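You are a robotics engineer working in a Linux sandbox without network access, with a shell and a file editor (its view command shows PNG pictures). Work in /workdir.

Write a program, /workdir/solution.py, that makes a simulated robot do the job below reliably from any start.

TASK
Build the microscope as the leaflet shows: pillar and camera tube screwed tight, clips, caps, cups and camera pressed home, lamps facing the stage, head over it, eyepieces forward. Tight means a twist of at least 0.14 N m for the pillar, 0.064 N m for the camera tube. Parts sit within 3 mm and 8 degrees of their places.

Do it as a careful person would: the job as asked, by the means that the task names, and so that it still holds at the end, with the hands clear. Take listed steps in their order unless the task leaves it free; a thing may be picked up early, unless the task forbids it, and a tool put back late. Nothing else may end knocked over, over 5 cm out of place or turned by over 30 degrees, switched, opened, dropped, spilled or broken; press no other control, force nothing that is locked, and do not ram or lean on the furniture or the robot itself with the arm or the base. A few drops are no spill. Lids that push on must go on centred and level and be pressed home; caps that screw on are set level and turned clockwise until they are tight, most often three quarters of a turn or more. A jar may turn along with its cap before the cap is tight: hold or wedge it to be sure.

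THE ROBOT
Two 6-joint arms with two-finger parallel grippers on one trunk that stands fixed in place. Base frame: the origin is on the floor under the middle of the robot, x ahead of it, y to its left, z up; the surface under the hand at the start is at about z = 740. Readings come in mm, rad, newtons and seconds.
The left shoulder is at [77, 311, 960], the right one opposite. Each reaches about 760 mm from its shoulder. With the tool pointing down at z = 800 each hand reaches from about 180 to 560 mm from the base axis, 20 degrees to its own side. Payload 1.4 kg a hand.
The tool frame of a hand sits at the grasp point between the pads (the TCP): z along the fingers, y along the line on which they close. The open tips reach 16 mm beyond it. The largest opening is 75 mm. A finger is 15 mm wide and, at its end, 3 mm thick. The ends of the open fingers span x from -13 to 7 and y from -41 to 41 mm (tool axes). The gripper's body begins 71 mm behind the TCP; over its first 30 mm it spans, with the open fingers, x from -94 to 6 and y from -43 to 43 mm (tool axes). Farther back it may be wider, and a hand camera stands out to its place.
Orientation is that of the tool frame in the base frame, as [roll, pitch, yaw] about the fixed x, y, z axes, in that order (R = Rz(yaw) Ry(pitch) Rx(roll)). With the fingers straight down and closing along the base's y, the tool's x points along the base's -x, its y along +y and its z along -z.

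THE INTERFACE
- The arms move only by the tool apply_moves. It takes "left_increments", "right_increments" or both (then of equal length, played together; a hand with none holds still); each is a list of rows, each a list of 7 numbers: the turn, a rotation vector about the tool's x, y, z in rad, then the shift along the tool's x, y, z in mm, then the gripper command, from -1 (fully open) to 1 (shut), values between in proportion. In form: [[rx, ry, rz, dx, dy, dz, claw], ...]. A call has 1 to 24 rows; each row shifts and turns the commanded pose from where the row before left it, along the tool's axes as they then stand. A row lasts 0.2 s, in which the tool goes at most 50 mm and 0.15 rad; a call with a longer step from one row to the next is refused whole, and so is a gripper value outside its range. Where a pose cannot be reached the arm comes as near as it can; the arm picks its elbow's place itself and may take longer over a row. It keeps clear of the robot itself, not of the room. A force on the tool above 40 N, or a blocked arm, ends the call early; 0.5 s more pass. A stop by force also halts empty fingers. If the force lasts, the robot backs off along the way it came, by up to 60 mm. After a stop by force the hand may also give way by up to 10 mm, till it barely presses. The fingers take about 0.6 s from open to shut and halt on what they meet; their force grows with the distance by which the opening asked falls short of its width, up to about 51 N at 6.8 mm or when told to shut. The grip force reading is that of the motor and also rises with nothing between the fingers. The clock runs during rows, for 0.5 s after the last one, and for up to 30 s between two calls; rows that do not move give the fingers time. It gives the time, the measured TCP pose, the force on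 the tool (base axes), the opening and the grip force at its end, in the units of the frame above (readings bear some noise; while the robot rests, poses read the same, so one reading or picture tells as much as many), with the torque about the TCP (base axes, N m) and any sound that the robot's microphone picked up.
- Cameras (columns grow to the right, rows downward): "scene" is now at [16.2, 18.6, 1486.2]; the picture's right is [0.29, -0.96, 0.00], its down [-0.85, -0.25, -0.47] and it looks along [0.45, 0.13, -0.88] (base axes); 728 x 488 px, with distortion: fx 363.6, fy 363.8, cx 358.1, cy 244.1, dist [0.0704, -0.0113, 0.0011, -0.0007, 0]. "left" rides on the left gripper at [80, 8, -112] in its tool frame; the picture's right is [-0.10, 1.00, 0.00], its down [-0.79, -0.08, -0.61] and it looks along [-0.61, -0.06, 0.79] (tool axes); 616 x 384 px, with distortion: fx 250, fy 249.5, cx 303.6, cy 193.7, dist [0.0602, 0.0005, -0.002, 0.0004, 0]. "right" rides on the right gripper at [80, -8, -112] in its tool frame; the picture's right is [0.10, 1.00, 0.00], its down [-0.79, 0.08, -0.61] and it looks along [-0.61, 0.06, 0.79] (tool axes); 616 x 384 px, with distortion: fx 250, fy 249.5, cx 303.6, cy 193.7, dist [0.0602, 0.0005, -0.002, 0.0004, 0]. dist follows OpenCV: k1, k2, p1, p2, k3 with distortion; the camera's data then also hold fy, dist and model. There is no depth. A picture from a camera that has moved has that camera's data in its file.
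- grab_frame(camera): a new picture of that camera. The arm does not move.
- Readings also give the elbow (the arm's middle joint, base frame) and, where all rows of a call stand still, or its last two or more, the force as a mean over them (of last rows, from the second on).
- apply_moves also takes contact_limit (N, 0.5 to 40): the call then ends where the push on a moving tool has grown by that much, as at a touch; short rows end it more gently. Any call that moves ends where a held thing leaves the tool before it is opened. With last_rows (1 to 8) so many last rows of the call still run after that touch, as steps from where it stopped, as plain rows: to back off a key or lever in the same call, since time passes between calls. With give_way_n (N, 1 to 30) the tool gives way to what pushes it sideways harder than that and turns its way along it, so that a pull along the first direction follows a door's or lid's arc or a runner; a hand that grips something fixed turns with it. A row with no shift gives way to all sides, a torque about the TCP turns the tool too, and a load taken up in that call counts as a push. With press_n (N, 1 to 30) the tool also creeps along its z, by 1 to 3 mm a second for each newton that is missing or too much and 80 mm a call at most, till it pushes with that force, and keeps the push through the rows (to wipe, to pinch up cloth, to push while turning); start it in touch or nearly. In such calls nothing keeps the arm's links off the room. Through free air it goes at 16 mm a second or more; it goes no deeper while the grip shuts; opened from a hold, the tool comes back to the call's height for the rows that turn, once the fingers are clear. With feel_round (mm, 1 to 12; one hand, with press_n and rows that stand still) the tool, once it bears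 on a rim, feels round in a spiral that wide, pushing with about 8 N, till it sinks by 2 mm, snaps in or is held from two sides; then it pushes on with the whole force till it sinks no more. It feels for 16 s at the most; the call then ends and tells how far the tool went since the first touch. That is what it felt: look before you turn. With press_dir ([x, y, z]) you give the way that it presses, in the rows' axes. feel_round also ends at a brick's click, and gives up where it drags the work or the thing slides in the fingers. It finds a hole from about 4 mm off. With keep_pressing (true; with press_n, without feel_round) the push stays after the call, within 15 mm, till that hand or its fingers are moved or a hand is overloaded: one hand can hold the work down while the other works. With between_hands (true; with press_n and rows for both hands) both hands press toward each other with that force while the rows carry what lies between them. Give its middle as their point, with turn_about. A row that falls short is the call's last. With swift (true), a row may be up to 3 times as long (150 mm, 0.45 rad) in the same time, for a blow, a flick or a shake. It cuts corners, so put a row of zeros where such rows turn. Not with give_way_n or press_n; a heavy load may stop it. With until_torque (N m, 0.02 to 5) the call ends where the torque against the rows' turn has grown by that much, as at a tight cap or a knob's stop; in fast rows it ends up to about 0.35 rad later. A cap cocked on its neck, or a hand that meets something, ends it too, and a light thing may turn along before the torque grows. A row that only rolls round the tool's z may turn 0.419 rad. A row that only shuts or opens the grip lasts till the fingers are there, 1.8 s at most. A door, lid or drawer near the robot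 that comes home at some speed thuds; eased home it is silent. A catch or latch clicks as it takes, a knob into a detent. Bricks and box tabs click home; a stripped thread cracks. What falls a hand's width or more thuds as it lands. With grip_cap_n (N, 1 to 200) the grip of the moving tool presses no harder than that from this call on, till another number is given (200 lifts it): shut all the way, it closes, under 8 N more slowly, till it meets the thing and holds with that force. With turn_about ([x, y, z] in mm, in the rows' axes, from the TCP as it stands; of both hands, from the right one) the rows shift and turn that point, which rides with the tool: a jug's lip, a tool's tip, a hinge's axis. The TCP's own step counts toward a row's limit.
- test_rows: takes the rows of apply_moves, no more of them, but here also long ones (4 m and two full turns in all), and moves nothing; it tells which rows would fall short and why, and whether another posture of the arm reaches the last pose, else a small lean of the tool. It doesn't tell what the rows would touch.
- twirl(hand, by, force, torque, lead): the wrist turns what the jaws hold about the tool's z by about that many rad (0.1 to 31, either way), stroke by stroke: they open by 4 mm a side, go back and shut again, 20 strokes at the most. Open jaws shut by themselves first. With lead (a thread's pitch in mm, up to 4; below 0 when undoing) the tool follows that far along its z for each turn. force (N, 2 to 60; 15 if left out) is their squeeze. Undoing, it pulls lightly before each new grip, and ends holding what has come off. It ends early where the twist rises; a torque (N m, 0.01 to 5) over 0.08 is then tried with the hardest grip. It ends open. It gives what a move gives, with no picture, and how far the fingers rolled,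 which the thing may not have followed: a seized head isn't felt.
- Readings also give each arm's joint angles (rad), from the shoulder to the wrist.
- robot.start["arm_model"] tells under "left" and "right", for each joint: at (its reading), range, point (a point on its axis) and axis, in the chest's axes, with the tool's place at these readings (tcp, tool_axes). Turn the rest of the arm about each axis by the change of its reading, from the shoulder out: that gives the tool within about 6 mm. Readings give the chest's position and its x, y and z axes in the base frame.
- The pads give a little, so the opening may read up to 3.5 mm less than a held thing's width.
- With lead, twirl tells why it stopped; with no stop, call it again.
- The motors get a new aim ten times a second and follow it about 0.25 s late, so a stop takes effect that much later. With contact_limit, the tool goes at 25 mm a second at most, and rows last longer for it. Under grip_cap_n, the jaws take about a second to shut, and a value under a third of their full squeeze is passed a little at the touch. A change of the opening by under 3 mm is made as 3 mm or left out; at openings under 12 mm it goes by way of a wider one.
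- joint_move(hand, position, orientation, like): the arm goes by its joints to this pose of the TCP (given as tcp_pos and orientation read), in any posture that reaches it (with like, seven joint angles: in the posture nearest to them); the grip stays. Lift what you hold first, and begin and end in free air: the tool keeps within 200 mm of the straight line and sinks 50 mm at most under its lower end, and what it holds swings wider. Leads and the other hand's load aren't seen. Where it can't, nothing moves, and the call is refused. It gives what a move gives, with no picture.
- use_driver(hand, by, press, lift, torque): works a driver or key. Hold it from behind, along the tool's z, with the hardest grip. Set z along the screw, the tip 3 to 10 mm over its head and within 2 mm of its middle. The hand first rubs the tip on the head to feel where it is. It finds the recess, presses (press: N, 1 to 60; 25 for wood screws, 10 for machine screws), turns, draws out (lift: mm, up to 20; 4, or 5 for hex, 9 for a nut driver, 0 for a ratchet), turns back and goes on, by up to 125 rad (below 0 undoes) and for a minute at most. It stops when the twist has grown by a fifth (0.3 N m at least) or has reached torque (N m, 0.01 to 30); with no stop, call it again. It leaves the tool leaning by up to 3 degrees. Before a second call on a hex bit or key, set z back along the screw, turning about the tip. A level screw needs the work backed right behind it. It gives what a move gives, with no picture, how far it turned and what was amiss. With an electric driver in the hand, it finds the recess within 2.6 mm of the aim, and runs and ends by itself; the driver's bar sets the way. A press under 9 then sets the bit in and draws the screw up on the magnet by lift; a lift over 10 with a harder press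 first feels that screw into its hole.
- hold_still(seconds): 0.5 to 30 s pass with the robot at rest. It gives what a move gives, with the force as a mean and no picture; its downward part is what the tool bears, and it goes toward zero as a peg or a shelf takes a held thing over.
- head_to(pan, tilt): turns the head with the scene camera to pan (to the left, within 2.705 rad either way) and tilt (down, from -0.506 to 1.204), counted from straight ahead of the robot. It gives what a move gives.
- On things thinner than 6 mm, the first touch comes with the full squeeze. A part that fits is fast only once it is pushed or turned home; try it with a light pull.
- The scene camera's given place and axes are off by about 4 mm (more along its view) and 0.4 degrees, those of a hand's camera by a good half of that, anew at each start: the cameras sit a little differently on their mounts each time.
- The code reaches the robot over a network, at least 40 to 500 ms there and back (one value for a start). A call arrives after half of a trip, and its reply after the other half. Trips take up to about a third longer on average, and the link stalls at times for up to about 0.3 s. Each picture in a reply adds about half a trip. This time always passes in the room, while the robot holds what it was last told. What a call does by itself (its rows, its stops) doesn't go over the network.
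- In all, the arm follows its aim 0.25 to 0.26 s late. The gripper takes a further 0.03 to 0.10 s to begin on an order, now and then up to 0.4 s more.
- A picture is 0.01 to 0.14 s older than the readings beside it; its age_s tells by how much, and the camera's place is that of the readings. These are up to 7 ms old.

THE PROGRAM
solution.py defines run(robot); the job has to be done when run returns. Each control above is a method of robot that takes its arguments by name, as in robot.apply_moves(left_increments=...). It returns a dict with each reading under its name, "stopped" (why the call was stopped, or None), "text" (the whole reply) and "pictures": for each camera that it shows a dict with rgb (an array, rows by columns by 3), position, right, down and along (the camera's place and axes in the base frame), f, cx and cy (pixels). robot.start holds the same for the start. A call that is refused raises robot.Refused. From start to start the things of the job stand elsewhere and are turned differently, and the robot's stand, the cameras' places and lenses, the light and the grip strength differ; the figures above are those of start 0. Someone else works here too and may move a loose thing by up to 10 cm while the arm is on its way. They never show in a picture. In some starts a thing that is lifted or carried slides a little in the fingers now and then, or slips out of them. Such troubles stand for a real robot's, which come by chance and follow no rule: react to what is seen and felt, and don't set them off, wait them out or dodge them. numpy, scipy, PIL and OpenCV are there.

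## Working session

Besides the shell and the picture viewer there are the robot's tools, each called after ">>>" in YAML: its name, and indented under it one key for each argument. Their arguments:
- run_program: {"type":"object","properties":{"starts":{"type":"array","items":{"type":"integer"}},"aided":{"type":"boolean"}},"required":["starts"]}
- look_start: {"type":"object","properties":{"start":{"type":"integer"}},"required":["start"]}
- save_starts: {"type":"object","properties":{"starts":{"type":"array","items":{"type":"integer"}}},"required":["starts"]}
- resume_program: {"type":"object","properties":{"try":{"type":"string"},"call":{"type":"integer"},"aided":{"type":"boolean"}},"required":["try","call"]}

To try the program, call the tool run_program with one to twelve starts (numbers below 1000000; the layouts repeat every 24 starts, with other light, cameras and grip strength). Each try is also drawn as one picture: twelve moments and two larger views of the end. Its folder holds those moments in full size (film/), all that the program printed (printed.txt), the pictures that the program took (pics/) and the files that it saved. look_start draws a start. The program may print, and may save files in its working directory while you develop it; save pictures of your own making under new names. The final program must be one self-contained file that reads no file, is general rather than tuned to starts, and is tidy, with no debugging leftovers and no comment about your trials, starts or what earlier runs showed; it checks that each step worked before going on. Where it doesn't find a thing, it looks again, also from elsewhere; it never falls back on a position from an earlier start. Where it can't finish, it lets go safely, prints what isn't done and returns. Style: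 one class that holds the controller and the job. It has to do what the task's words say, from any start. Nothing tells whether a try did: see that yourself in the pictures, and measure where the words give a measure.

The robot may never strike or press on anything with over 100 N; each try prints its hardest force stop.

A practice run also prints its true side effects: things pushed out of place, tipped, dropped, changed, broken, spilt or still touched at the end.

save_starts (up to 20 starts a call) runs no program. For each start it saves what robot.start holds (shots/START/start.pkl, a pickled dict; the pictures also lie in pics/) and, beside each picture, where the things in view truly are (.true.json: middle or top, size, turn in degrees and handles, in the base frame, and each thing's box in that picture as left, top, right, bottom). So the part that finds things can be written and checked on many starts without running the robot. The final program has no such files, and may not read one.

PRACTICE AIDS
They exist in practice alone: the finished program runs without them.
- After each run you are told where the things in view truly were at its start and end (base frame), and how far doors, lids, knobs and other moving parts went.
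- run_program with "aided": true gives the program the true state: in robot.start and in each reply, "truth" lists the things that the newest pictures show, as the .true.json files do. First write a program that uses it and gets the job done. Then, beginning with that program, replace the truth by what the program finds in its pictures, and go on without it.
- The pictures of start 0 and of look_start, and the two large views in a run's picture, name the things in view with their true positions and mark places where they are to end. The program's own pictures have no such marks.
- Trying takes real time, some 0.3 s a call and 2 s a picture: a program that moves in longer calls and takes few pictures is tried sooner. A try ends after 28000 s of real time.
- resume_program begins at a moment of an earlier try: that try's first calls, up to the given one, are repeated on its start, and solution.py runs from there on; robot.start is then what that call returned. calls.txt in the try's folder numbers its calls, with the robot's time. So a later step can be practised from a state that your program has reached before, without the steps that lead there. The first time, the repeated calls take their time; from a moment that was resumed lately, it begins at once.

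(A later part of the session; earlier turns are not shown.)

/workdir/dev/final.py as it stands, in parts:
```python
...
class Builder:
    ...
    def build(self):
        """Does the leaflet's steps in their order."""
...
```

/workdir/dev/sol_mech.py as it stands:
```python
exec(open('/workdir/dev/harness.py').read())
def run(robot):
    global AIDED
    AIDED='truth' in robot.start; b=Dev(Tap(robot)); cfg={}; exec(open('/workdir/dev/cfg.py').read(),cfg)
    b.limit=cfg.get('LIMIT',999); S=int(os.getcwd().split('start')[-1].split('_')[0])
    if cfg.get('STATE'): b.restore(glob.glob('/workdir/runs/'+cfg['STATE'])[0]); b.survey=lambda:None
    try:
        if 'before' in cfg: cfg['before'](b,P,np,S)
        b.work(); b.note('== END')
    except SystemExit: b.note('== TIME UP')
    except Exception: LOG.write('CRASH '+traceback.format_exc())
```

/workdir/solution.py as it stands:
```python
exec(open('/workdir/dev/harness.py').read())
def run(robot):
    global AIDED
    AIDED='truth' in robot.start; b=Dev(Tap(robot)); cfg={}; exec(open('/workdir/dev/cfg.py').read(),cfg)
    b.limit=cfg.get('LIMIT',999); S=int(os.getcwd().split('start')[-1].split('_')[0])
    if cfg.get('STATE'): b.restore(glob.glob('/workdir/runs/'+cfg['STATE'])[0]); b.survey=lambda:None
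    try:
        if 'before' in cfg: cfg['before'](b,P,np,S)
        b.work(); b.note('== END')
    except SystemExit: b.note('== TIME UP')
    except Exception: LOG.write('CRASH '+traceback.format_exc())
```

```bash
cd /workdir; echo "LIMIT=105" > dev/cfg.py; : > tmp/crashes; cp dev/sol_mech.py solution.py
```

```text
(no output)
```

>>> run_program:
  starts: [148,149,152,153,154,155,158,159,163,164,165,166]
  aided: true

```text
start 148: the program ran to its end; ended at 4397 s after 2120 calls; force stops 0; side effects: none; picture: runs/044_start148/film.png
truly, at the start (base frame, mm): microscope base middle [657.0, 16.0, 760.0], turned -176.0 degrees; blue filter middle [398.0, 397.0, 755.0], turned -84.0 degrees; stage plate middle [407.0, 317.0, 756.0], turned -84.0 degrees; spot lamp middle [500.0, 450.0, 749.0], turned -65.0 degrees; spot lamp middle [512.0, 385.0, 748.0], turned 21.0 degrees; spacer sleeve middle [571.0, 209.0, 775.0], turned 117.0 degrees; focus arm middle [593.0, 331.0, 763.0], turned -87.0 degrees; microscope head middle [450.0, -293.0, 802.0], turned -122.0 degrees; eyepiece middle [336.0, 31.0, 763.0], turned -178.0 degrees; eyepiece middle [529.0, -53.0, 763.0], turned 104.0 degrees; stage clip middle [347.0, 264.0, 749.0], turned -129.0 degrees; stage clip middle [459.0, 225.0, 750.0], turned 74.0 degrees; pillar middle [643.0, -321.0, 824.0], turned -90.0 degrees; pillar cap middle [457.0, -400.0, 748.0], turned 24.0 degrees; camera tube middle [404.0, 30.0, 755.0], turned 106.0 degrees; microscope camera middle [504.0, 8.0, 758.0], turned -5.0 degrees
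truly, at the end (base frame, mm): microscope base middle [657.0, 16.0, 760.0], turned -176.0 degrees; stage plate middle [655.0, 46.0, 761.0], turned -174.0 degrees; spot lamp middle [608.0, 0.0, 787.0], turned 132.0 degrees; spacer sleeve middle [662.0, -59.0, 805.0], turned 53.0 degrees; focus arm middle [658.0, -1.0, 862.0], turned -176.0 degrees; microscope head middle [652.0, 65.0, 884.0], turned -176.0 degrees; eyepiece middle [677.0, 108.0, 941.0], turned -96.0 degrees; eyepiece middle [622.0, 104.0, 940.0], turned 135.0 degrees; stage clip middle [679.0, 23.0, 765.0], turned -176.0 degrees; stage clip middle [635.0, 20.0, 765.0], turned -175.0 degrees; pillar middle [663.0, -59.0, 849.0], turned -105.0 degrees; pillar cap middle [663.0, -59.0, 929.0], turned 22.0 degrees; camera tube middle [654.0, 39.0, 937.0], turned -165.0 degrees; microscope camera middle [654.0, 39.0, 969.0], turned 104.0 degrees; eye cup middle [621.0, 117.0, 963.0], turned -13.0 degrees; eye cup middle [676.0, 121.0, 963.0], turned 60.0 degrees
The microscope is built.

start 149: the program ran to its end; ended at 3630 s after 1643 calls; force stops 0; side effects: none; picture: runs/044_start149/film.png
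truly, at the start (base frame, mm): microscope base middle [593.0, 158.0, 760.0], turned -98.0 degrees; blue filter middle [415.0, 572.0, 755.0], turned -89.0 degrees; stage plate middle [416.0, 492.0, 756.0], turned -89.0 degrees; spot lamp middle [314.0, 307.0, 748.0], turned -37.0 degrees; spot lamp middle [331.0, 559.0, 752.0], turned -109.0 degrees; spacer sleeve middle [529.0, 535.0, 775.0], turned -31.0 degrees; focus arm middle [632.0, 386.0, 763.0], turned -157.0 degrees; microscope head middle [776.0, -157.0, 802.0], turned -112.0 degrees; eyepiece middle [455.0, -35.0, 763.0], turned 68.0 degrees; eyepiece middle [371.0, 213.0, 763.0], turned -146.0 degrees; stage clip middle [323.0, 425.0, 745.0], turned 118.0 degrees; stage clip middle [598.0, 529.0, 745.0], turned 52.0 degrees; pillar middle [639.0, -173.0, 824.0], turned -78.0 degrees; pillar cap middle [386.0, -204.0, 748.0], turned -63.0 degrees; camera tube middle [369.0, -142.0, 755.0], turned 7.0 degrees; microscope camera middle [544.0, -303.0, 758.0], turned 98.0 degrees
truly, at the end (base frame, mm): microscope base middle [590.0, 156.0, 760.0], turned -98.0 degrees; stage plate middle [561.0, 160.0, 761.0], turned -106.0 degrees; spot lamp middle [608.0, 203.0, 787.0], turned -42.0 degrees; spot lamp middle [595.0, 105.0, 787.0], turned -154.0 degrees; spacer sleeve middle [665.0, 145.0, 805.0], turned -132.0 degrees; focus arm middle [644.0, 200.0, 862.0], turned -160.0 degrees; microscope head middle [637.0, 263.0, 884.0], turned 155.0 degrees; eyepiece middle [455.0, -35.0, 763.0], turned 68.0 degrees; eyepiece middle [371.0, 213.0, 763.0], turned -146.0 degrees; stage clip middle [587.0, 179.0, 765.0], turned -99.0 degrees; stage clip middle [581.0, 135.0, 765.0], turned -99.0 degrees;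 pillar middle [664.0, 145.0, 849.0], turned -65.0 degrees; pillar cap middle [664.0, 145.0, 929.0], turned -21.0 degrees; camera tube middle [369.0, -142.0, 755.0], turned 7.0 degrees; microscope camera middle [544.0, -303.0, 758.0], turned 98.0 degrees; eye cup middle [394.0, -280.0, 747.0], turned 126.0 degrees
Not done: the head on the arm: the head is not found.
Not done: the tube on the head: its turn has not come.
Not done: the camera on the tube: its turn has not come.
Not done: the eyepiece on the head: its turn has not come.
Not done: the eyepiece on the head: its turn has not come.
Not done: the cup on the eyepiece: its turn has not come.
Not done: the cup on the eyepiece: its turn has not come.

start 152: the program ran to its end; ended at 3645 s after 1934 calls; force stops 0; side effects: none; picture: runs/044_start152/film.png
truly, at the start (base frame, mm): microscope base middle [531.0, 134.0, 760.0], turned -88.0 degrees; blue filter middle [397.0, 552.0, 755.0], turned -89.0 degrees; stage plate middle [399.0, 472.0, 756.0], turned -89.0 degrees; spot lamp middle [321.0, 405.0, 751.0], turned 40.0 degrees; spot lamp middle [571.0, 284.0, 748.0], turned -81.0 degrees; spacer sleeve middle [522.0, 570.0, 775.0], turned 151.0 degrees; focus arm middle [711.0, 498.0, 763.0], turned 107.0 degrees; microscope head middle [812.0, -233.0, 802.0], turned 95.0 degrees; eyepiece middle [367.0, -182.0, 763.0], turned 166.0 degrees; eyepiece middle [455.0, -252.0, 763.0], turned -47.0 degrees; stage clip middle [488.0, 498.0, 745.0], turned 38.0 degrees; stage clip middle [323.0, 518.0, 748.0], turned -165.0 degrees; pillar middle [572.0, -189.0, 824.0], turned -95.0 degrees; pillar cap middle [718.0, -133.0, 748.0], turned 89.0 degrees; camera tube middle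 [352.0, 103.0, 755.0], turned 127.0 degrees; microscope camera middle [435.0, -62.0, 758.0], turned -89.0 degrees
truly, at the end (base frame, mm): microscope base middle [532.0, 134.0, 760.0], turned -88.0 degrees; stage plate middle [502.0, 133.0, 761.0], turned -109.0 degrees; spot lamp middle [541.0, 186.0, 787.0], turned -37.0 degrees; spot lamp middle [545.0, 84.0, 787.0], turned -141.0 degrees; spacer sleeve middle [607.0, 137.0, 805.0], turned 67.0 degrees; focus arm middle [548.0, 135.0, 862.0], turned -88.0 degrees; microscope head middle [483.0, 132.0, 884.0], turned -86.0 degrees; eyepiece middle [440.0, 158.0, 940.0], turned 135.0 degrees; eyepiece middle [444.0, 102.0, 940.0], turned 45.0 degrees; stage clip middle [525.0, 156.0, 765.0], turned -89.0 degrees; stage clip middle [526.0, 112.0, 766.0], turned -88.0 degrees; pillar middle [607.0, 137.0, 849.0], turned -22.0 degrees; pillar cap middle [606.0, 137.0, 929.0], turned -147.0 degrees; camera tube middle [509.0, 134.0, 937.0], turned 103.0 degrees; microscope camera middle [508.0, 134.0, 969.0], turned -88.0 degrees; eye cup middle [430.0, 101.0, 963.0], turned -130.0 degrees
The microscope is built.

start 153: the program ran to its end; ended at 3667 s after 1714 calls; force stops 0; side effects: none; picture: runs/044_start153/film.png
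truly, at the start (base frame, mm): microscope base middle [464.0, 89.0, 760.0], turned -86.0 degrees; blue filter middle [319.0, 490.0, 755.0], turned -92.0 degrees; stage plate middle [317.0, 410.0, 756.0], turned -92.0 degrees; spot lamp middle [586.0, 229.0, 748.0], turned -65.0 degrees; spot lamp middle [258.0, 173.0, 748.0], turned 60.0 degrees; spacer sleeve middle [459.0, 458.0, 775.0], turned 15.0 degrees; focus arm middle [554.0, 368.0, 763.0], turned 0.0 degrees; microscope head middle [261.0, 17.0, 802.0], turned -108.0 degrees; eyepiece middle [219.0, 115.0, 763.0], turned 124.0 degrees; eyepiece middle [295.0, -83.0, 763.0], turned -111.0 degrees; stage clip middle [383.0, 403.0, 749.0], turned 9.0 degrees; stage clip middle [660.0, 492.0, 745.0], turned 62.0 degrees; pillar middle [515.0, -207.0, 824.0], turned -95.0 degrees; pillar cap middle [373.0, -359.0, 748.0], turned -22.0 degrees; camera tube middle [357.0, -204.0, 755.0], turned 55.0 degrees; microscope camera middle [373.0, -143.0, 758.0], turned 86.0 degrees
truly, at the end (base frame, mm): microscope base middle [465.0, 89.0, 760.0], turned -86.0 degrees; stage plate middle [435.0, 86.0, 761.0], turned 145.0 degrees; spot lamp middle [480.0, 40.0, 787.0], turned -140.0 degrees; spot lamp middle [472.0, 140.0, 787.0], turned -34.0 degrees; spacer sleeve middle [540.0, 94.0, 805.0], turned -71.0 degrees; focus arm middle [481.0, 91.0, 862.0], turned -86.0 degrees; microscope head middle [415.0, 86.0, 884.0], turned -85.0 degrees; eyepiece middle [377.0, 54.0, 940.0], turned 63.0 degrees; eyepiece middle [372.0, 110.0, 940.0], turned -125.0 degrees; stage clip middle [457.0, 111.0, 765.0], turned -89.0 degrees; stage clip middle [460.0, 67.0, 765.0], turned -87.0 degrees; pillar middle [539.0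, 95.0, 849.0], turned -111.0 degrees; pillar cap middle [539.0, 95.0, 929.0], turned 83.0 degrees; camera tube middle [442.0, 88.0, 937.0], turned -77.0 degrees; microscope camera middle [441.0, 88.0, 969.0], turned 94.0 degrees; eye cup middle [364.0, 53.0, 963.0], turned 164.0 degrees
The microscope is built.

start 154: the program ran to its end; ended at 3213 s after 1595 calls; force stops 0; side effects: none; picture: runs/044_start154/film.png
truly, at the start (base frame, mm): microscope base middle [514.0, 13.0, 760.0], turned -91.0 degrees; blue filter middle [388.0, 403.0, 755.0], turned -91.0 degrees; stage plate middle [386.0, 323.0, 756.0], turned -91.0 degrees; spot lamp middle [477.0, 143.0, 748.0], turned -143.0 degrees; spot lamp middle [334.0, -23.0, 748.0], turned 112.0 degrees; spacer sleeve middle [701.0, 295.0, 775.0], turned -109.0 degrees; focus arm middle [560.0, 253.0, 763.0], turned -1.0 degrees; microscope head middle [648.0, -169.0, 802.0], turned 21.0 degrees; eyepiece middle [275.0, 20.0, 763.0], turned 145.0 degrees; eyepiece middle [367.0, -416.0, 763.0], turned 151.0 degrees; stage clip middle [637.0, 404.0, 745.0], turned 99.0 degrees; stage clip middle [488.0, 244.0, 745.0], turned -113.0 degrees; pillar middle [508.0, -352.0, 824.0], turned -93.0 degrees; pillar cap middle [479.0, -136.0, 748.0], turned -22.0 degrees; microscope camera middle [324.0, -120.0, 758.0], turned -11.0 degrees; eye cup middle [623.0, -291.0, 747.0], turned -92.0 degrees
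truly, at the end (base frame, mm): microscope base middle [514.0, 13.0, 760.0], turned -91.0 degrees; stage plate middle [484.0, 13.0, 761.0], turned 171.0 degrees; spot lamp middle [524.0, -39.0, 787.0], turned -142.0 degrees; spot lamp middle [527.0, 63.0, 787.0], turned -38.0 degrees; spacer sleeve middle [589.0, 11.0, 805.0], turned -120.0 degrees; focus arm middle [531.0, 13.0, 862.0], turned -92.0 degrees; microscope head middle [465.0, 15.0, 884.0], turned -91.0 degrees; eyepiece middle [424.0, 43.0, 940.0], turned -131.0 degrees; eyepiece middle [424.0, -13.0, 941.0], turned -53.0 degrees; stage clip middle [508.0, 35.0, 765.0], turned -91.0 degrees; pillar middle [589.0, 11.0, 849.0], turned -29.0 degrees; pillar cap middle [589.0, 11.0, 929.0], turned -13.0 degrees; camera tube middle [491.0, 15.0, 937.0], turned -93.0 degrees; microscope camera middle [491.0, 15.0, 969.0], turned 88.0 degrees; eye cup middle [411.0, -12.0, 963.0], turned -71.0 degrees; eye cup middle [411.0, 44.0, 963.0], turned -29.0 degrees
The microscope is built.

start 155: the program ran to its end; ended at 3077 s after 1721 calls; force stops 0; side effects: none; picture: runs/044_start155/film.png
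truly, at the start (base frame, mm): microscope base middle [532.0, 56.0, 760.0], turned -83.0 degrees; blue filter middle [366.0, 447.0, 755.0], turned -82.0 degrees; stage plate middle [378.0, 368.0, 756.0], turned -82.0 degrees; spot lamp middle [312.0, -99.0, 748.0], turned -113.0 degrees; spot lamp middle [573.0, 178.0, 748.0], turned -20.0 degrees; spacer sleeve middle [596.0, 399.0, 775.0], turned 106.0 degrees; focus arm middle [584.0, 282.0, 763.0], turned -105.0 degrees; microscope head middle [680.0, -107.0, 772.0], turned 150.0 degrees; eyepiece middle [291.0, -169.0, 763.0], turned 151.0 degrees; eyepiece middle [363.0, -313.0, 763.0], turned 102.0 degrees; stage clip middle [332.0, 273.0, 749.0], turned -175.0 degrees; stage clip middle [337.0, 182.0, 750.0], turned 151.0 degrees; pillar middle [582.0, -262.0, 824.0], turned -84.0 degrees; pillar cap middle [426.0, -89.0, 748.0], turned 49.0 degrees; camera tube middle [364.0, 58.0, 755.0], turned 2.0 degrees; microscope camera middle [330.0, -42.0, 758.0], turned -56.0 degrees
truly, at the end (base frame, mm): microscope base middle [532.0, 56.0, 760.0], turned -83.0 degrees; stage plate middle [503.0, 52.0, 761.0], turned 171.0 degrees; spot lamp middle [537.0, 108.0, 787.0], turned -31.0 degrees; spot lamp middle [550.0, 7.0, 787.0], turned -135.0 degrees; spacer sleeve middle [607.0, 65.0, 805.0], turned 64.0 degrees; focus arm middle [549.0, 58.0, 862.0], turned -83.0 degrees; microscope head middle [484.0, 50.0, 884.0], turned -83.0 degrees; eyepiece middle [447.0, 17.0, 940.0], turned 138.0 degrees; eyepiece middle [440.0, 73.0, 940.0], turned 84.0 degrees; stage clip middle [524.0, 77.0, 765.0], turned -84.0 degrees; pillar cap middle [607.0, 65.0, 929.0], turned 37.0 degrees; camera tube middle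 [510.0, 53.0, 937.0], turned 90.0 degrees; microscope camera middle [510.0, 53.0, 969.0], turned 5.0 degrees; eye cup middle [427.0, 71.0, 963.0], turned -138.0 degrees; eye cup middle [433.0, 16.0, 963.0], turned -99.0 degrees
The microscope is built.

start 158: the program ran to its end; ended at 3203 s after 1655 calls; force stops 0; side effects: none; picture: runs/044_start158/film.png
truly, at the start (base frame, mm): microscope base middle [499.0, 50.0, 760.0], turned -90.0 degrees; blue filter middle [339.0, 428.0, 755.0], turned -90.0 degrees; stage plate middle [338.0, 348.0, 756.0], turned -90.0 degrees; spot lamp middle [518.0, 164.0, 748.0], turned 104.0 degrees; spot lamp middle [428.0, 228.0, 754.0], turned -82.0 degrees; spacer sleeve middle [599.0, 446.0, 775.0], turned -56.0 degrees; focus arm middle [539.0, 292.0, 763.0], turned 0.0 degrees; microscope head middle [639.0, -107.0, 802.0], turned -106.0 degrees; eyepiece middle [316.0, -52.0, 763.0], turned -105.0 degrees; eyepiece middle [407.0, -106.0, 763.0], turned 162.0 degrees; stage clip middle [301.0, 32.0, 745.0], turned 180.0 degrees; stage clip middle [680.0, 166.0, 745.0], turned -19.0 degrees; pillar middle [559.0, -255.0, 824.0], turned -90.0 degrees; pillar cap middle [393.0, -393.0, 748.0], turned -133.0 degrees; camera tube middle [553.0, -430.0, 755.0], turned 105.0 degrees; microscope camera middle [382.0, -312.0, 758.0], turned 52.0 degrees
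truly, at the end (base frame, mm): microscope base middle [499.0, 50.0, 760.0], turned -90.0 degrees; stage plate middle [470.0, 50.0, 761.0], turned -70.0 degrees; spot lamp middle [511.0, 101.0, 787.0], turned -38.0 degrees; spot lamp middle [511.0, -1.0, 787.0], turned -141.0 degrees; spacer sleeve middle [575.0, 50.0, 805.0], turned -98.0 degrees; focus arm middle [516.0, 50.0, 862.0], turned -90.0 degrees; microscope head middle [451.0, 49.0, 884.0], turned -89.0 degrees; eyepiece middle [409.0, 76.0, 941.0], turned -107.0 degrees; eyepiece middle [410.0, 21.0, 940.0], turned 162.0 degrees; stage clip middle [493.0, 72.0, 765.0], turned -90.0 degrees; stage clip middle [493.0, 28.0, 765.0], turned -90.0 degrees; pillar middle [574.0, 50.0, 849.0], turned -37.0 degrees; pillar cap middle [574.0, 50.0, 929.0], turned -45.0 degrees; camera tube middle [477.0, 49.0, 937.0], turned -86.0 degrees; microscope camera middle [476.0, 49.0, 969.0], turned 3.0 degrees; eye cup middle [397.0, 20.0, 963.0], turned -162.0 degrees
The microscope is built.

start 159: the program ran to its end; ended at 3209 s after 1841 calls; force stops 0; side effects: none; picture: runs/044_start159/film.png
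truly, at the start (base frame, mm): microscope base middle [521.0, 133.0, 760.0], turned -91.0 degrees; blue filter middle [355.0, 521.0, 755.0], turned -91.0 degrees; stage plate middle [354.0, 441.0, 756.0], turned -91.0 degrees; spot lamp middle [390.0, 570.0, 752.0], turned 166.0 degrees; spot lamp middle [592.0, 533.0, 748.0], turned -93.0 degrees; spacer sleeve middle [644.0, 260.0, 775.0], turned -56.0 degrees; focus arm middle [508.0, 545.0, 763.0], turned 173.0 degrees; microscope head middle [637.0, -321.0, 802.0], turned -27.0 degrees; eyepiece middle [509.0, 321.0, 763.0], turned 114.0 degrees; eyepiece middle [418.0, -22.0, 763.0], turned 35.0 degrees; stage clip middle [341.0, 153.0, 745.0], turned 41.0 degrees; stage clip middle [277.0, 525.0, 747.0], turned -152.0 degrees; pillar middle [588.0, -165.0, 824.0], turned -98.0 degrees; pillar cap middle [396.0, -262.0, 748.0], turned -157.0 degrees; camera tube middle [511.0, -320.0, 755.0], turned 156.0 degrees; microscope camera middle [327.0, -291.0, 758.0], turned -109.0 degrees
truly, at the end (base frame, mm): microscope base middle [521.0, 133.0, 760.0], turned -91.0 degrees; stage plate middle [491.0, 133.0, 761.0], turned 172.0 degrees; spot lamp middle [533.0, 184.0, 787.0], turned -39.0 degrees; spot lamp middle [531.0, 82.0, 787.0], turned -143.0 degrees; spacer sleeve middle [596.0, 132.0, 805.0], turned -73.0 degrees; focus arm middle [537.0, 132.0, 862.0], turned -91.0 degrees; microscope head middle [472.0, 134.0, 884.0], turned -92.0 degrees; eyepiece middle [432.0, 164.0, 940.0], turned 50.0 degrees; eyepiece middle [430.0, 108.0, 941.0], turned 24.0 degrees; stage clip middle [514.0, 112.0, 765.0], turned -93.0 degrees; stage clip middle [515.0, 155.0, 765.0], turned -92.0 degrees; pillar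 middle [596.0, 132.0, 849.0], turned -98.0 degrees; pillar cap middle [596.0, 132.0, 929.0], turned -115.0 degrees; camera tube middle [498.0, 134.0, 937.0], turned 118.0 degrees; microscope camera middle [497.0, 134.0, 969.0], turned -4.0 degrees; eye cup middle [417.0, 108.0, 963.0], turned -108.0 degrees
The microscope is built.

start 163: the program ran to its end; ended at 3212 s after 1696 calls; force stops 0; side effects: none; picture: runs/044_start163/film.png
truly, at the start (base frame, mm): microscope base middle [444.0, 136.0, 760.0], turned -92.0 degrees; blue filter middle [400.0, 562.0, 755.0], turned -91.0 degrees; stage plate middle [399.0, 482.0, 756.0], turned -91.0 degrees; spot lamp middle [584.0, 164.0, 748.0], turned 9.0 degrees; spot lamp middle [294.0, 26.0, 748.0], turned 0.0 degrees; spacer sleeve middle [659.0, 513.0, 775.0], turned -43.0 degrees; focus arm middle [595.0, 400.0, 763.0], turned 71.0 degrees; microscope head middle [689.0, -84.0, 772.0], turned 55.0 degrees; eyepiece middle [290.0, 209.0, 763.0], turned -81.0 degrees; eyepiece middle [318.0, -93.0, 763.0], turned -98.0 degrees; stage clip middle [552.0, 586.0, 745.0], turned 67.0 degrees; stage clip middle [273.0, 64.0, 745.0], turned -135.0 degrees; pillar middle [562.0, -153.0, 824.0], turned -91.0 degrees; pillar cap middle [474.0, -315.0, 748.0], turned 71.0 degrees; camera tube middle [386.0, -143.0, 755.0], turned -7.0 degrees; microscope camera middle [401.0, -312.0, 758.0], turned 114.0 degrees
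truly, at the end (base frame, mm): microscope base middle [444.0, 136.0, 760.0], turned -92.0 degrees; stage plate middle [415.0, 136.0, 761.0], turned -171.0 degrees; spot lamp middle [454.0, 84.0, 787.0], turned -143.0 degrees; spacer sleeve middle [519.0, 133.0, 805.0], turned -75.0 degrees; focus arm middle [461.0, 136.0, 862.0], turned -93.0 degrees; microscope head middle [395.0, 138.0, 884.0], turned -92.0 degrees; eyepiece middle [355.0, 168.0, 940.0], turned 95.0 degrees; eyepiece middle [354.0, 112.0, 940.0], turned -130.0 degrees; stage clip middle [438.0, 113.0, 765.0], turned -91.0 degrees; pillar middle [519.0, 133.0, 849.0], turned -73.0 degrees; pillar cap middle [519.0, 133.0, 929.0], turned -167.0 degrees; camera tube middle [422.0, 138.0, 937.0], turned -83.0 degrees; microscope camera middle [421.0, 138.0, 969.0], turned -89.0 degrees; eye cup middle [340.0, 112.0, 963.0], turned -20.0 degrees; eye cup middle [342.0, 168.0, 963.0], turned 100.0 degrees
The microscope is built.

start 164: the program ran to its end; ended at 4329 s after 1879 calls; force stops 0; side effects: none; picture: runs/044_start164/film.png
truly, at the start (base frame, mm): microscope base middle [459.0, -3.0, 760.0], turned -74.0 degrees; blue filter middle [314.0, 387.0, 755.0], turned -90.0 degrees; stage plate middle [314.0, 307.0, 756.0], turned -90.0 degrees; spot lamp middle [267.0, 13.0, 748.0], turned 53.0 degrees; spot lamp middle [674.0, 292.0, 748.0], turned -65.0 degrees; spacer sleeve middle [490.0, 398.0, 775.0], turned 161.0 degrees; focus arm middle [581.0, 217.0, 763.0], turned 34.0 degrees; microscope head middle [567.0, -228.0, 806.0], turned -104.0 degrees; eyepiece middle [235.0, -50.0, 763.0], turned 13.0 degrees; eyepiece middle [263.0, -215.0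, 763.0], turned 176.0 degrees; stage clip middle [344.0, 170.0, 750.0], turned 44.0 degrees; stage clip middle [429.0, 335.0, 745.0], turned 101.0 degrees; pillar middle [510.0, -310.0, 824.0], turned -89.0 degrees; pillar cap middle [364.0, -188.0, 748.0], turned 127.0 degrees; camera tube middle [269.0, -154.0, 755.0], turned 102.0 degrees; microscope camera middle [307.0, -365.0, 758.0], turned -114.0 degrees
truly, at the end (base frame, mm): microscope base middle [460.0, -3.0, 760.0], turned -74.0 degrees; stage plate middle [432.0, -12.0, 761.0], turned 157.0 degrees; spot lamp middle [457.0, 49.0, 787.0], turned -21.0 degrees; spacer sleeve middle [532.0, 18.0, 805.0], turned 57.0 degrees; focus arm middle [476.0, 3.0, 862.0], turned -75.0 degrees; microscope head middle [412.0, -15.0, 884.0], turned -74.0 degrees; eyepiece middle [365.0, 0.0, 941.0], turned -8.0 degrees; eyepiece middle [380.0, -54.0, 940.0], turned 90.0 degrees; stage clip middle [460.0, -26.0, 765.0], turned -73.0 degrees; stage clip middle [448.0, 16.0, 765.0], turned -74.0 degrees; pillar middle [532.0, 18.0, 849.0], turned -90.0 degrees; pillar cap middle [532.0, 18.0, 929.0], turned 110.0 degrees; camera tube middle [437.0, -9.0, 937.0], turned 72.0 degrees; microscope camera middle [437.0, -9.0, 969.0], turned -163.0 degrees; eye cup middle [368.0, -58.0, 963.0], turned -176.0 degrees; eye cup middle [352.0, -4.0, 963.0], turned -71.0 degrees
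The microscope is built.

start 165: the program ran to its end; ended at 5217 s after 2682 calls; force stops 1, the hardest at 40 N; side effects: none; picture: runs/044_start165/film.png
truly, at the start (base frame, mm): microscope base middle [504.0, 46.0, 760.0], turned -96.0 degrees; blue filter middle [291.0, 459.0, 755.0], turned -84.0 degrees; stage plate middle [299.0, 379.0, 756.0], turned -84.0 degrees; spot lamp middle [378.0, 322.0, 751.0], turned -171.0 degrees; spot lamp middle [290.0, 325.0, 753.0], turned 75.0 degrees; spacer sleeve middle [658.0, 482.0, 775.0], turned -92.0 degrees; focus arm middle [556.0, 262.0, 763.0], turned 141.0 degrees; microscope head middle [458.0, -188.0, 811.0], turned -104.0 degrees; eyepiece middle [317.0, -21.0, 763.0], turned 104.0 degrees; eyepiece middle [583.0, -419.0, 763.0], turned -137.0 degrees; stage clip middle [254.0, 251.0, 750.0], turned -55.0 degrees; stage clip middle [440.0, 242.0, 745.0], turned -22.0 degrees; pillar middle [452.0, -290.0, 824.0], turned -104.0 degrees; pillar cap middle [411.0, -410.0, 748.0], turned -95.0 degrees; camera tube middle [273.0, -219.0, 755.0], turned -30.0 degrees; microscope camera middle [254.0, -100.0, 758.0], turned -58.0 degrees
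truly, at the end (base frame, mm): microscope base middle [470.0, 302.0, 770.0], turned -87.0 degrees; stage plate middle [441.0, 301.0, 774.0], turned 152.0 degrees; spot lamp middle [483.0, 353.0, 796.0], turned -35.0 degrees; spot lamp middle [487.0, 251.0, 796.0], turned -138.0 degrees; spacer sleeve middle [549.0, 306.0, 807.0], turned -19.0 degrees; focus arm middle [496.0, 303.0, 870.0], turned -88.0 degrees; microscope head middle [433.0, 301.0, 897.0], turned -88.0 degrees; eyepiece middle [397.0, 328.0, 957.0], turned -139.0 degrees; eyepiece middle [399.0, 272.0, 957.0], turned -40.0 degrees; stage clip middle [465.0, 280.0, 775.0], turned -88.0 degrees; stage clip middle [463.0, 323.0, 775.0], turned -87.0 degrees; pillar middle [553.0, 305.0, 851.0], turned -107.0 degrees; pillar cap middle [560.0, 306.0, 931.0], turned -21.0 degrees; camera tube middle [464.0, 302.0, 947.0], turned -94.0 degrees; microscope camera middle [467.0, 303.0, 979.0], turned 92.0 degrees; eye cup middle [388.0, 271.0, 981.0], turned -112.0 degrees
Not done: the cap on the pillar: the cap is not in the grip.

start 166: the program ran to its end; ended at 3134 s after 1683 calls; force stops 0; side effects: none; picture: runs/044_start166/film.png
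truly, at the start (base frame, mm): microscope base middle [477.0, 65.0, 760.0], turned -88.0 degrees; blue filter middle [350.0, 439.0, 755.0], turned -89.0 degrees; stage plate middle [352.0, 359.0, 756.0], turned -89.0 degrees; spot lamp middle [487.0, 299.0, 748.0], turned -179.0 degrees; spot lamp middle [507.0, 204.0, 748.0], turned -74.0 degrees; spacer sleeve middle [635.0, 264.0, 775.0], turned 115.0 degrees; focus arm middle [581.0, 481.0, 763.0], turned 100.0 degrees; microscope head middle [725.0, -264.0, 802.0], turned 47.0 degrees; eyepiece middle [314.0, 11.0, 763.0], turned -57.0 degrees; eyepiece middle [317.0, -165.0, 763.0], turned 79.0 degrees; stage clip middle [336.0, 504.0, 745.0], turned -2.0 degrees; stage clip middle [669.0, 379.0, 745.0], turned 178.0 degrees; pillar middle [576.0, -249.0, 824.0], turned -85.0 degrees; pillar cap middle [446.0, -187.0, 748.0], turned -19.0 degrees; camera tube middle [471.0, 185.0, 755.0], turned -3.0 degrees; microscope camera middle [340.0, -64.0, 758.0], turned -8.0 degrees
truly, at the end (base frame, mm): microscope base middle [477.0, 65.0, 760.0], turned -88.0 degrees; stage plate middle [447.0, 64.0, 761.0], turned 164.0 degrees; spot lamp middle [487.0, 116.0, 787.0], turned -36.0 degrees; spot lamp middle [491.0, 15.0, 787.0], turned -142.0 degrees; spacer sleeve middle [552.0, 67.0, 805.0], turned 100.0 degrees; focus arm middle [494.0, 65.0, 862.0], turned -88.0 degrees; microscope head middle [429.0, 63.0, 884.0], turned -89.0 degrees; eyepiece middle [387.0, 90.0, 941.0], turned -79.0 degrees; eyepiece middle [388.0, 34.0, 940.0], turned 73.0 degrees; stage clip middle [470.0, 87.0, 765.0], turned -88.0 degrees; stage clip middle [472.0, 43.0, 765.0], turned -88.0 degrees; pillar middle [552.0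, 68.0, 849.0], turned -58.0 degrees; pillar cap middle [552.0, 68.0, 929.0], turned -56.0 degrees; camera tube middle [455.0, 63.0, 937.0], turned 99.0 degrees; microscope camera middle [454.0, 63.0, 969.0], turned 1.0 degrees; eye cup middle [375.0, 34.0, 963.0], turned -63.0 degrees
The microscope is built.
```

```bash
cd /workdir/dev; cp -r ../src ../bak/src_044; for d in ../runs/044_start*; do echo "== $(basename $d) $(grep SAVED $d/log.txt | tail -1 | cut -d' ' -f1,5-)"; grep "TROUBLE\|CRASH\|FAILED\|SOUND.*\(thud\|crack\|pop\)" $d/log.txt | sed 's/  */ /g; s/the commanded pose.*//' | cut -c1-110 | head -22; done
```

```text
== 044_start148 2120 clock 4397 cpu 260 real 4850
352 TROUBLE the left arm stopped: out of reach
 SOUND 403 heard: pop pop
406 TROUBLE the left arm cannot reach ~[0. 0. 0.] t0/0 y-176.0 z760.0
751 TROUBLE the lamp has been moved
1275 TROUBLE the arm does not face the right way
2079 TROUBLE no hand can turn the lamp
2081 TROUBLE no hand can turn the lamp
2081 TROUBLE no hand can turn the lamp
2081 TROUBLE no hand can turn the lamp
2081 TROUBLE no hand can turn the lamp
2081 TROUBLE no hand can turn the lamp
2081 TROUBLE no hand can turn the lamp
2081 TROUBLE no hand can turn the lamp
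2081 == FAILED lamp no hand can turn the lamp
2118 TROUBLE no hand can turn the lamp
2120 TROUBLE no hand can turn the lamp
2120 TROUBLE no hand can turn the lamp
2120 TROUBLE no hand can turn the lamp
2120 TROUBLE no hand can turn the lamp
2120 TROUBLE no hand can turn the lamp
2120 TROUBLE no hand can turn the lamp
2120 TROUBLE no hand can turn the lamp
== 044_start149 1643 clock 3630 cpu 530 real 4382
420 TROUBLE something is in the way of the clip
474 TROUBLE something is in the way of the clip
541 TROUBLE something is in the way of the clip
756 TROUBLE the pillar has been moved
1012 TROUBLE the left arm cannot reach
1198 TROUBLE something is in the way of the head
1207 TROUBLE in recovery the right arm stopped: stopped (right hand): the held thing left the tool; 
1240 TROUBLE the base has been moved
1406 TROUBLE the head is not found
1460 TROUBLE the head is not found
1501 TROUBLE the head is not found
1543 TROUBLE the head is not found
1589 TROUBLE the head is not found
1643 TROUBLE the head is not found
1643 == FAILED head the head is not found
== 044_start152 1920 clock 3607 cpu 325 real 4475
398 TROUBLE the clip does not go in
428 TROUBLE the clip is not in the grip
545 TROUBLE no hand reaches the clip and its seat
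 SOUND 757 heard: pop pop
== 044_start153 1699 clock 3628 cpu 353 real 4442
278 TROUBLE something is in the way at the clip
577 TROUBLE the clip does not go in
1195 TROUBLE the tube has been moved
== 044_start154 1581 clock 3175 cpu 226 real 4045
80 TROUBLE the arm has been moved
== 044_start155 1704 clock 3030 cpu 256 real 4071
== 044_start158 1639 clock 3157 cpu 256 real 4115
429 TROUBLE the left arm cannot reach
1479 TROUBLE the eyepiece is not seen where it was
== 044_start159 1827 clock 3174 cpu 307 real 4221
581 TROUBLE something is in the way at the lamp
812 TROUBLE the pillar has been moved
== 044_start163 1692 clock 3200 cpu 292 real 4007
1047 TROUBLE the head has been moved
== 044_start164 1862 clock 4272 cpu 331 real 4917
399 TROUBLE the left arm cannot reach
886 TROUBLE the pillar does not get tight
908 TROUBLE the pillar does not get tight
927 TROUBLE the pillar does not get tight
945 TROUBLE the pillar does not get tight
1260 TROUBLE the cap does not go in
== 044_start165 2668 clock 5169 cpu 439 real 6142
449 TROUBLE the clip has been moved
710 TROUBLE the clip does not go in
 SOUND 964 heard: pop pop
1461 TROUBLE the pillar is not seen where it was
1464 TROUBLE in recovery the right arm stopped: stopped in row 16 (right hand): the force on the tool passed i
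1467 TROUBLE in recovery the right arm stopped: stopped in row 11 (right hand): the held thing left the tool; 
1497 TROUBLE the cap has been moved
1505 TROUBLE the base has been moved
1555 TROUBLE no hand reaches the cap and its seat
1564 TROUBLE the base has been moved
1585 TROUBLE the base has been moved
1598 TROUBLE the base has been moved
1691 TROUBLE the cap is not in the grip
1694 == FAILED cap the cap is not in the grip
1744 TROUBLE the arm is not seen where it was
1809 TROUBLE the arm is not seen where it was
1875 TROUBLE the arm is not seen where it was
1940 TROUBLE the arm is not seen where it was
2017 TROUBLE something is in the way of the head
== 044_start166 1668 clock 3087 cpu 316 real 3982
377 TROUBLE the lamp has been moved
458 TROUBLE the clip could not be laid down flat
```

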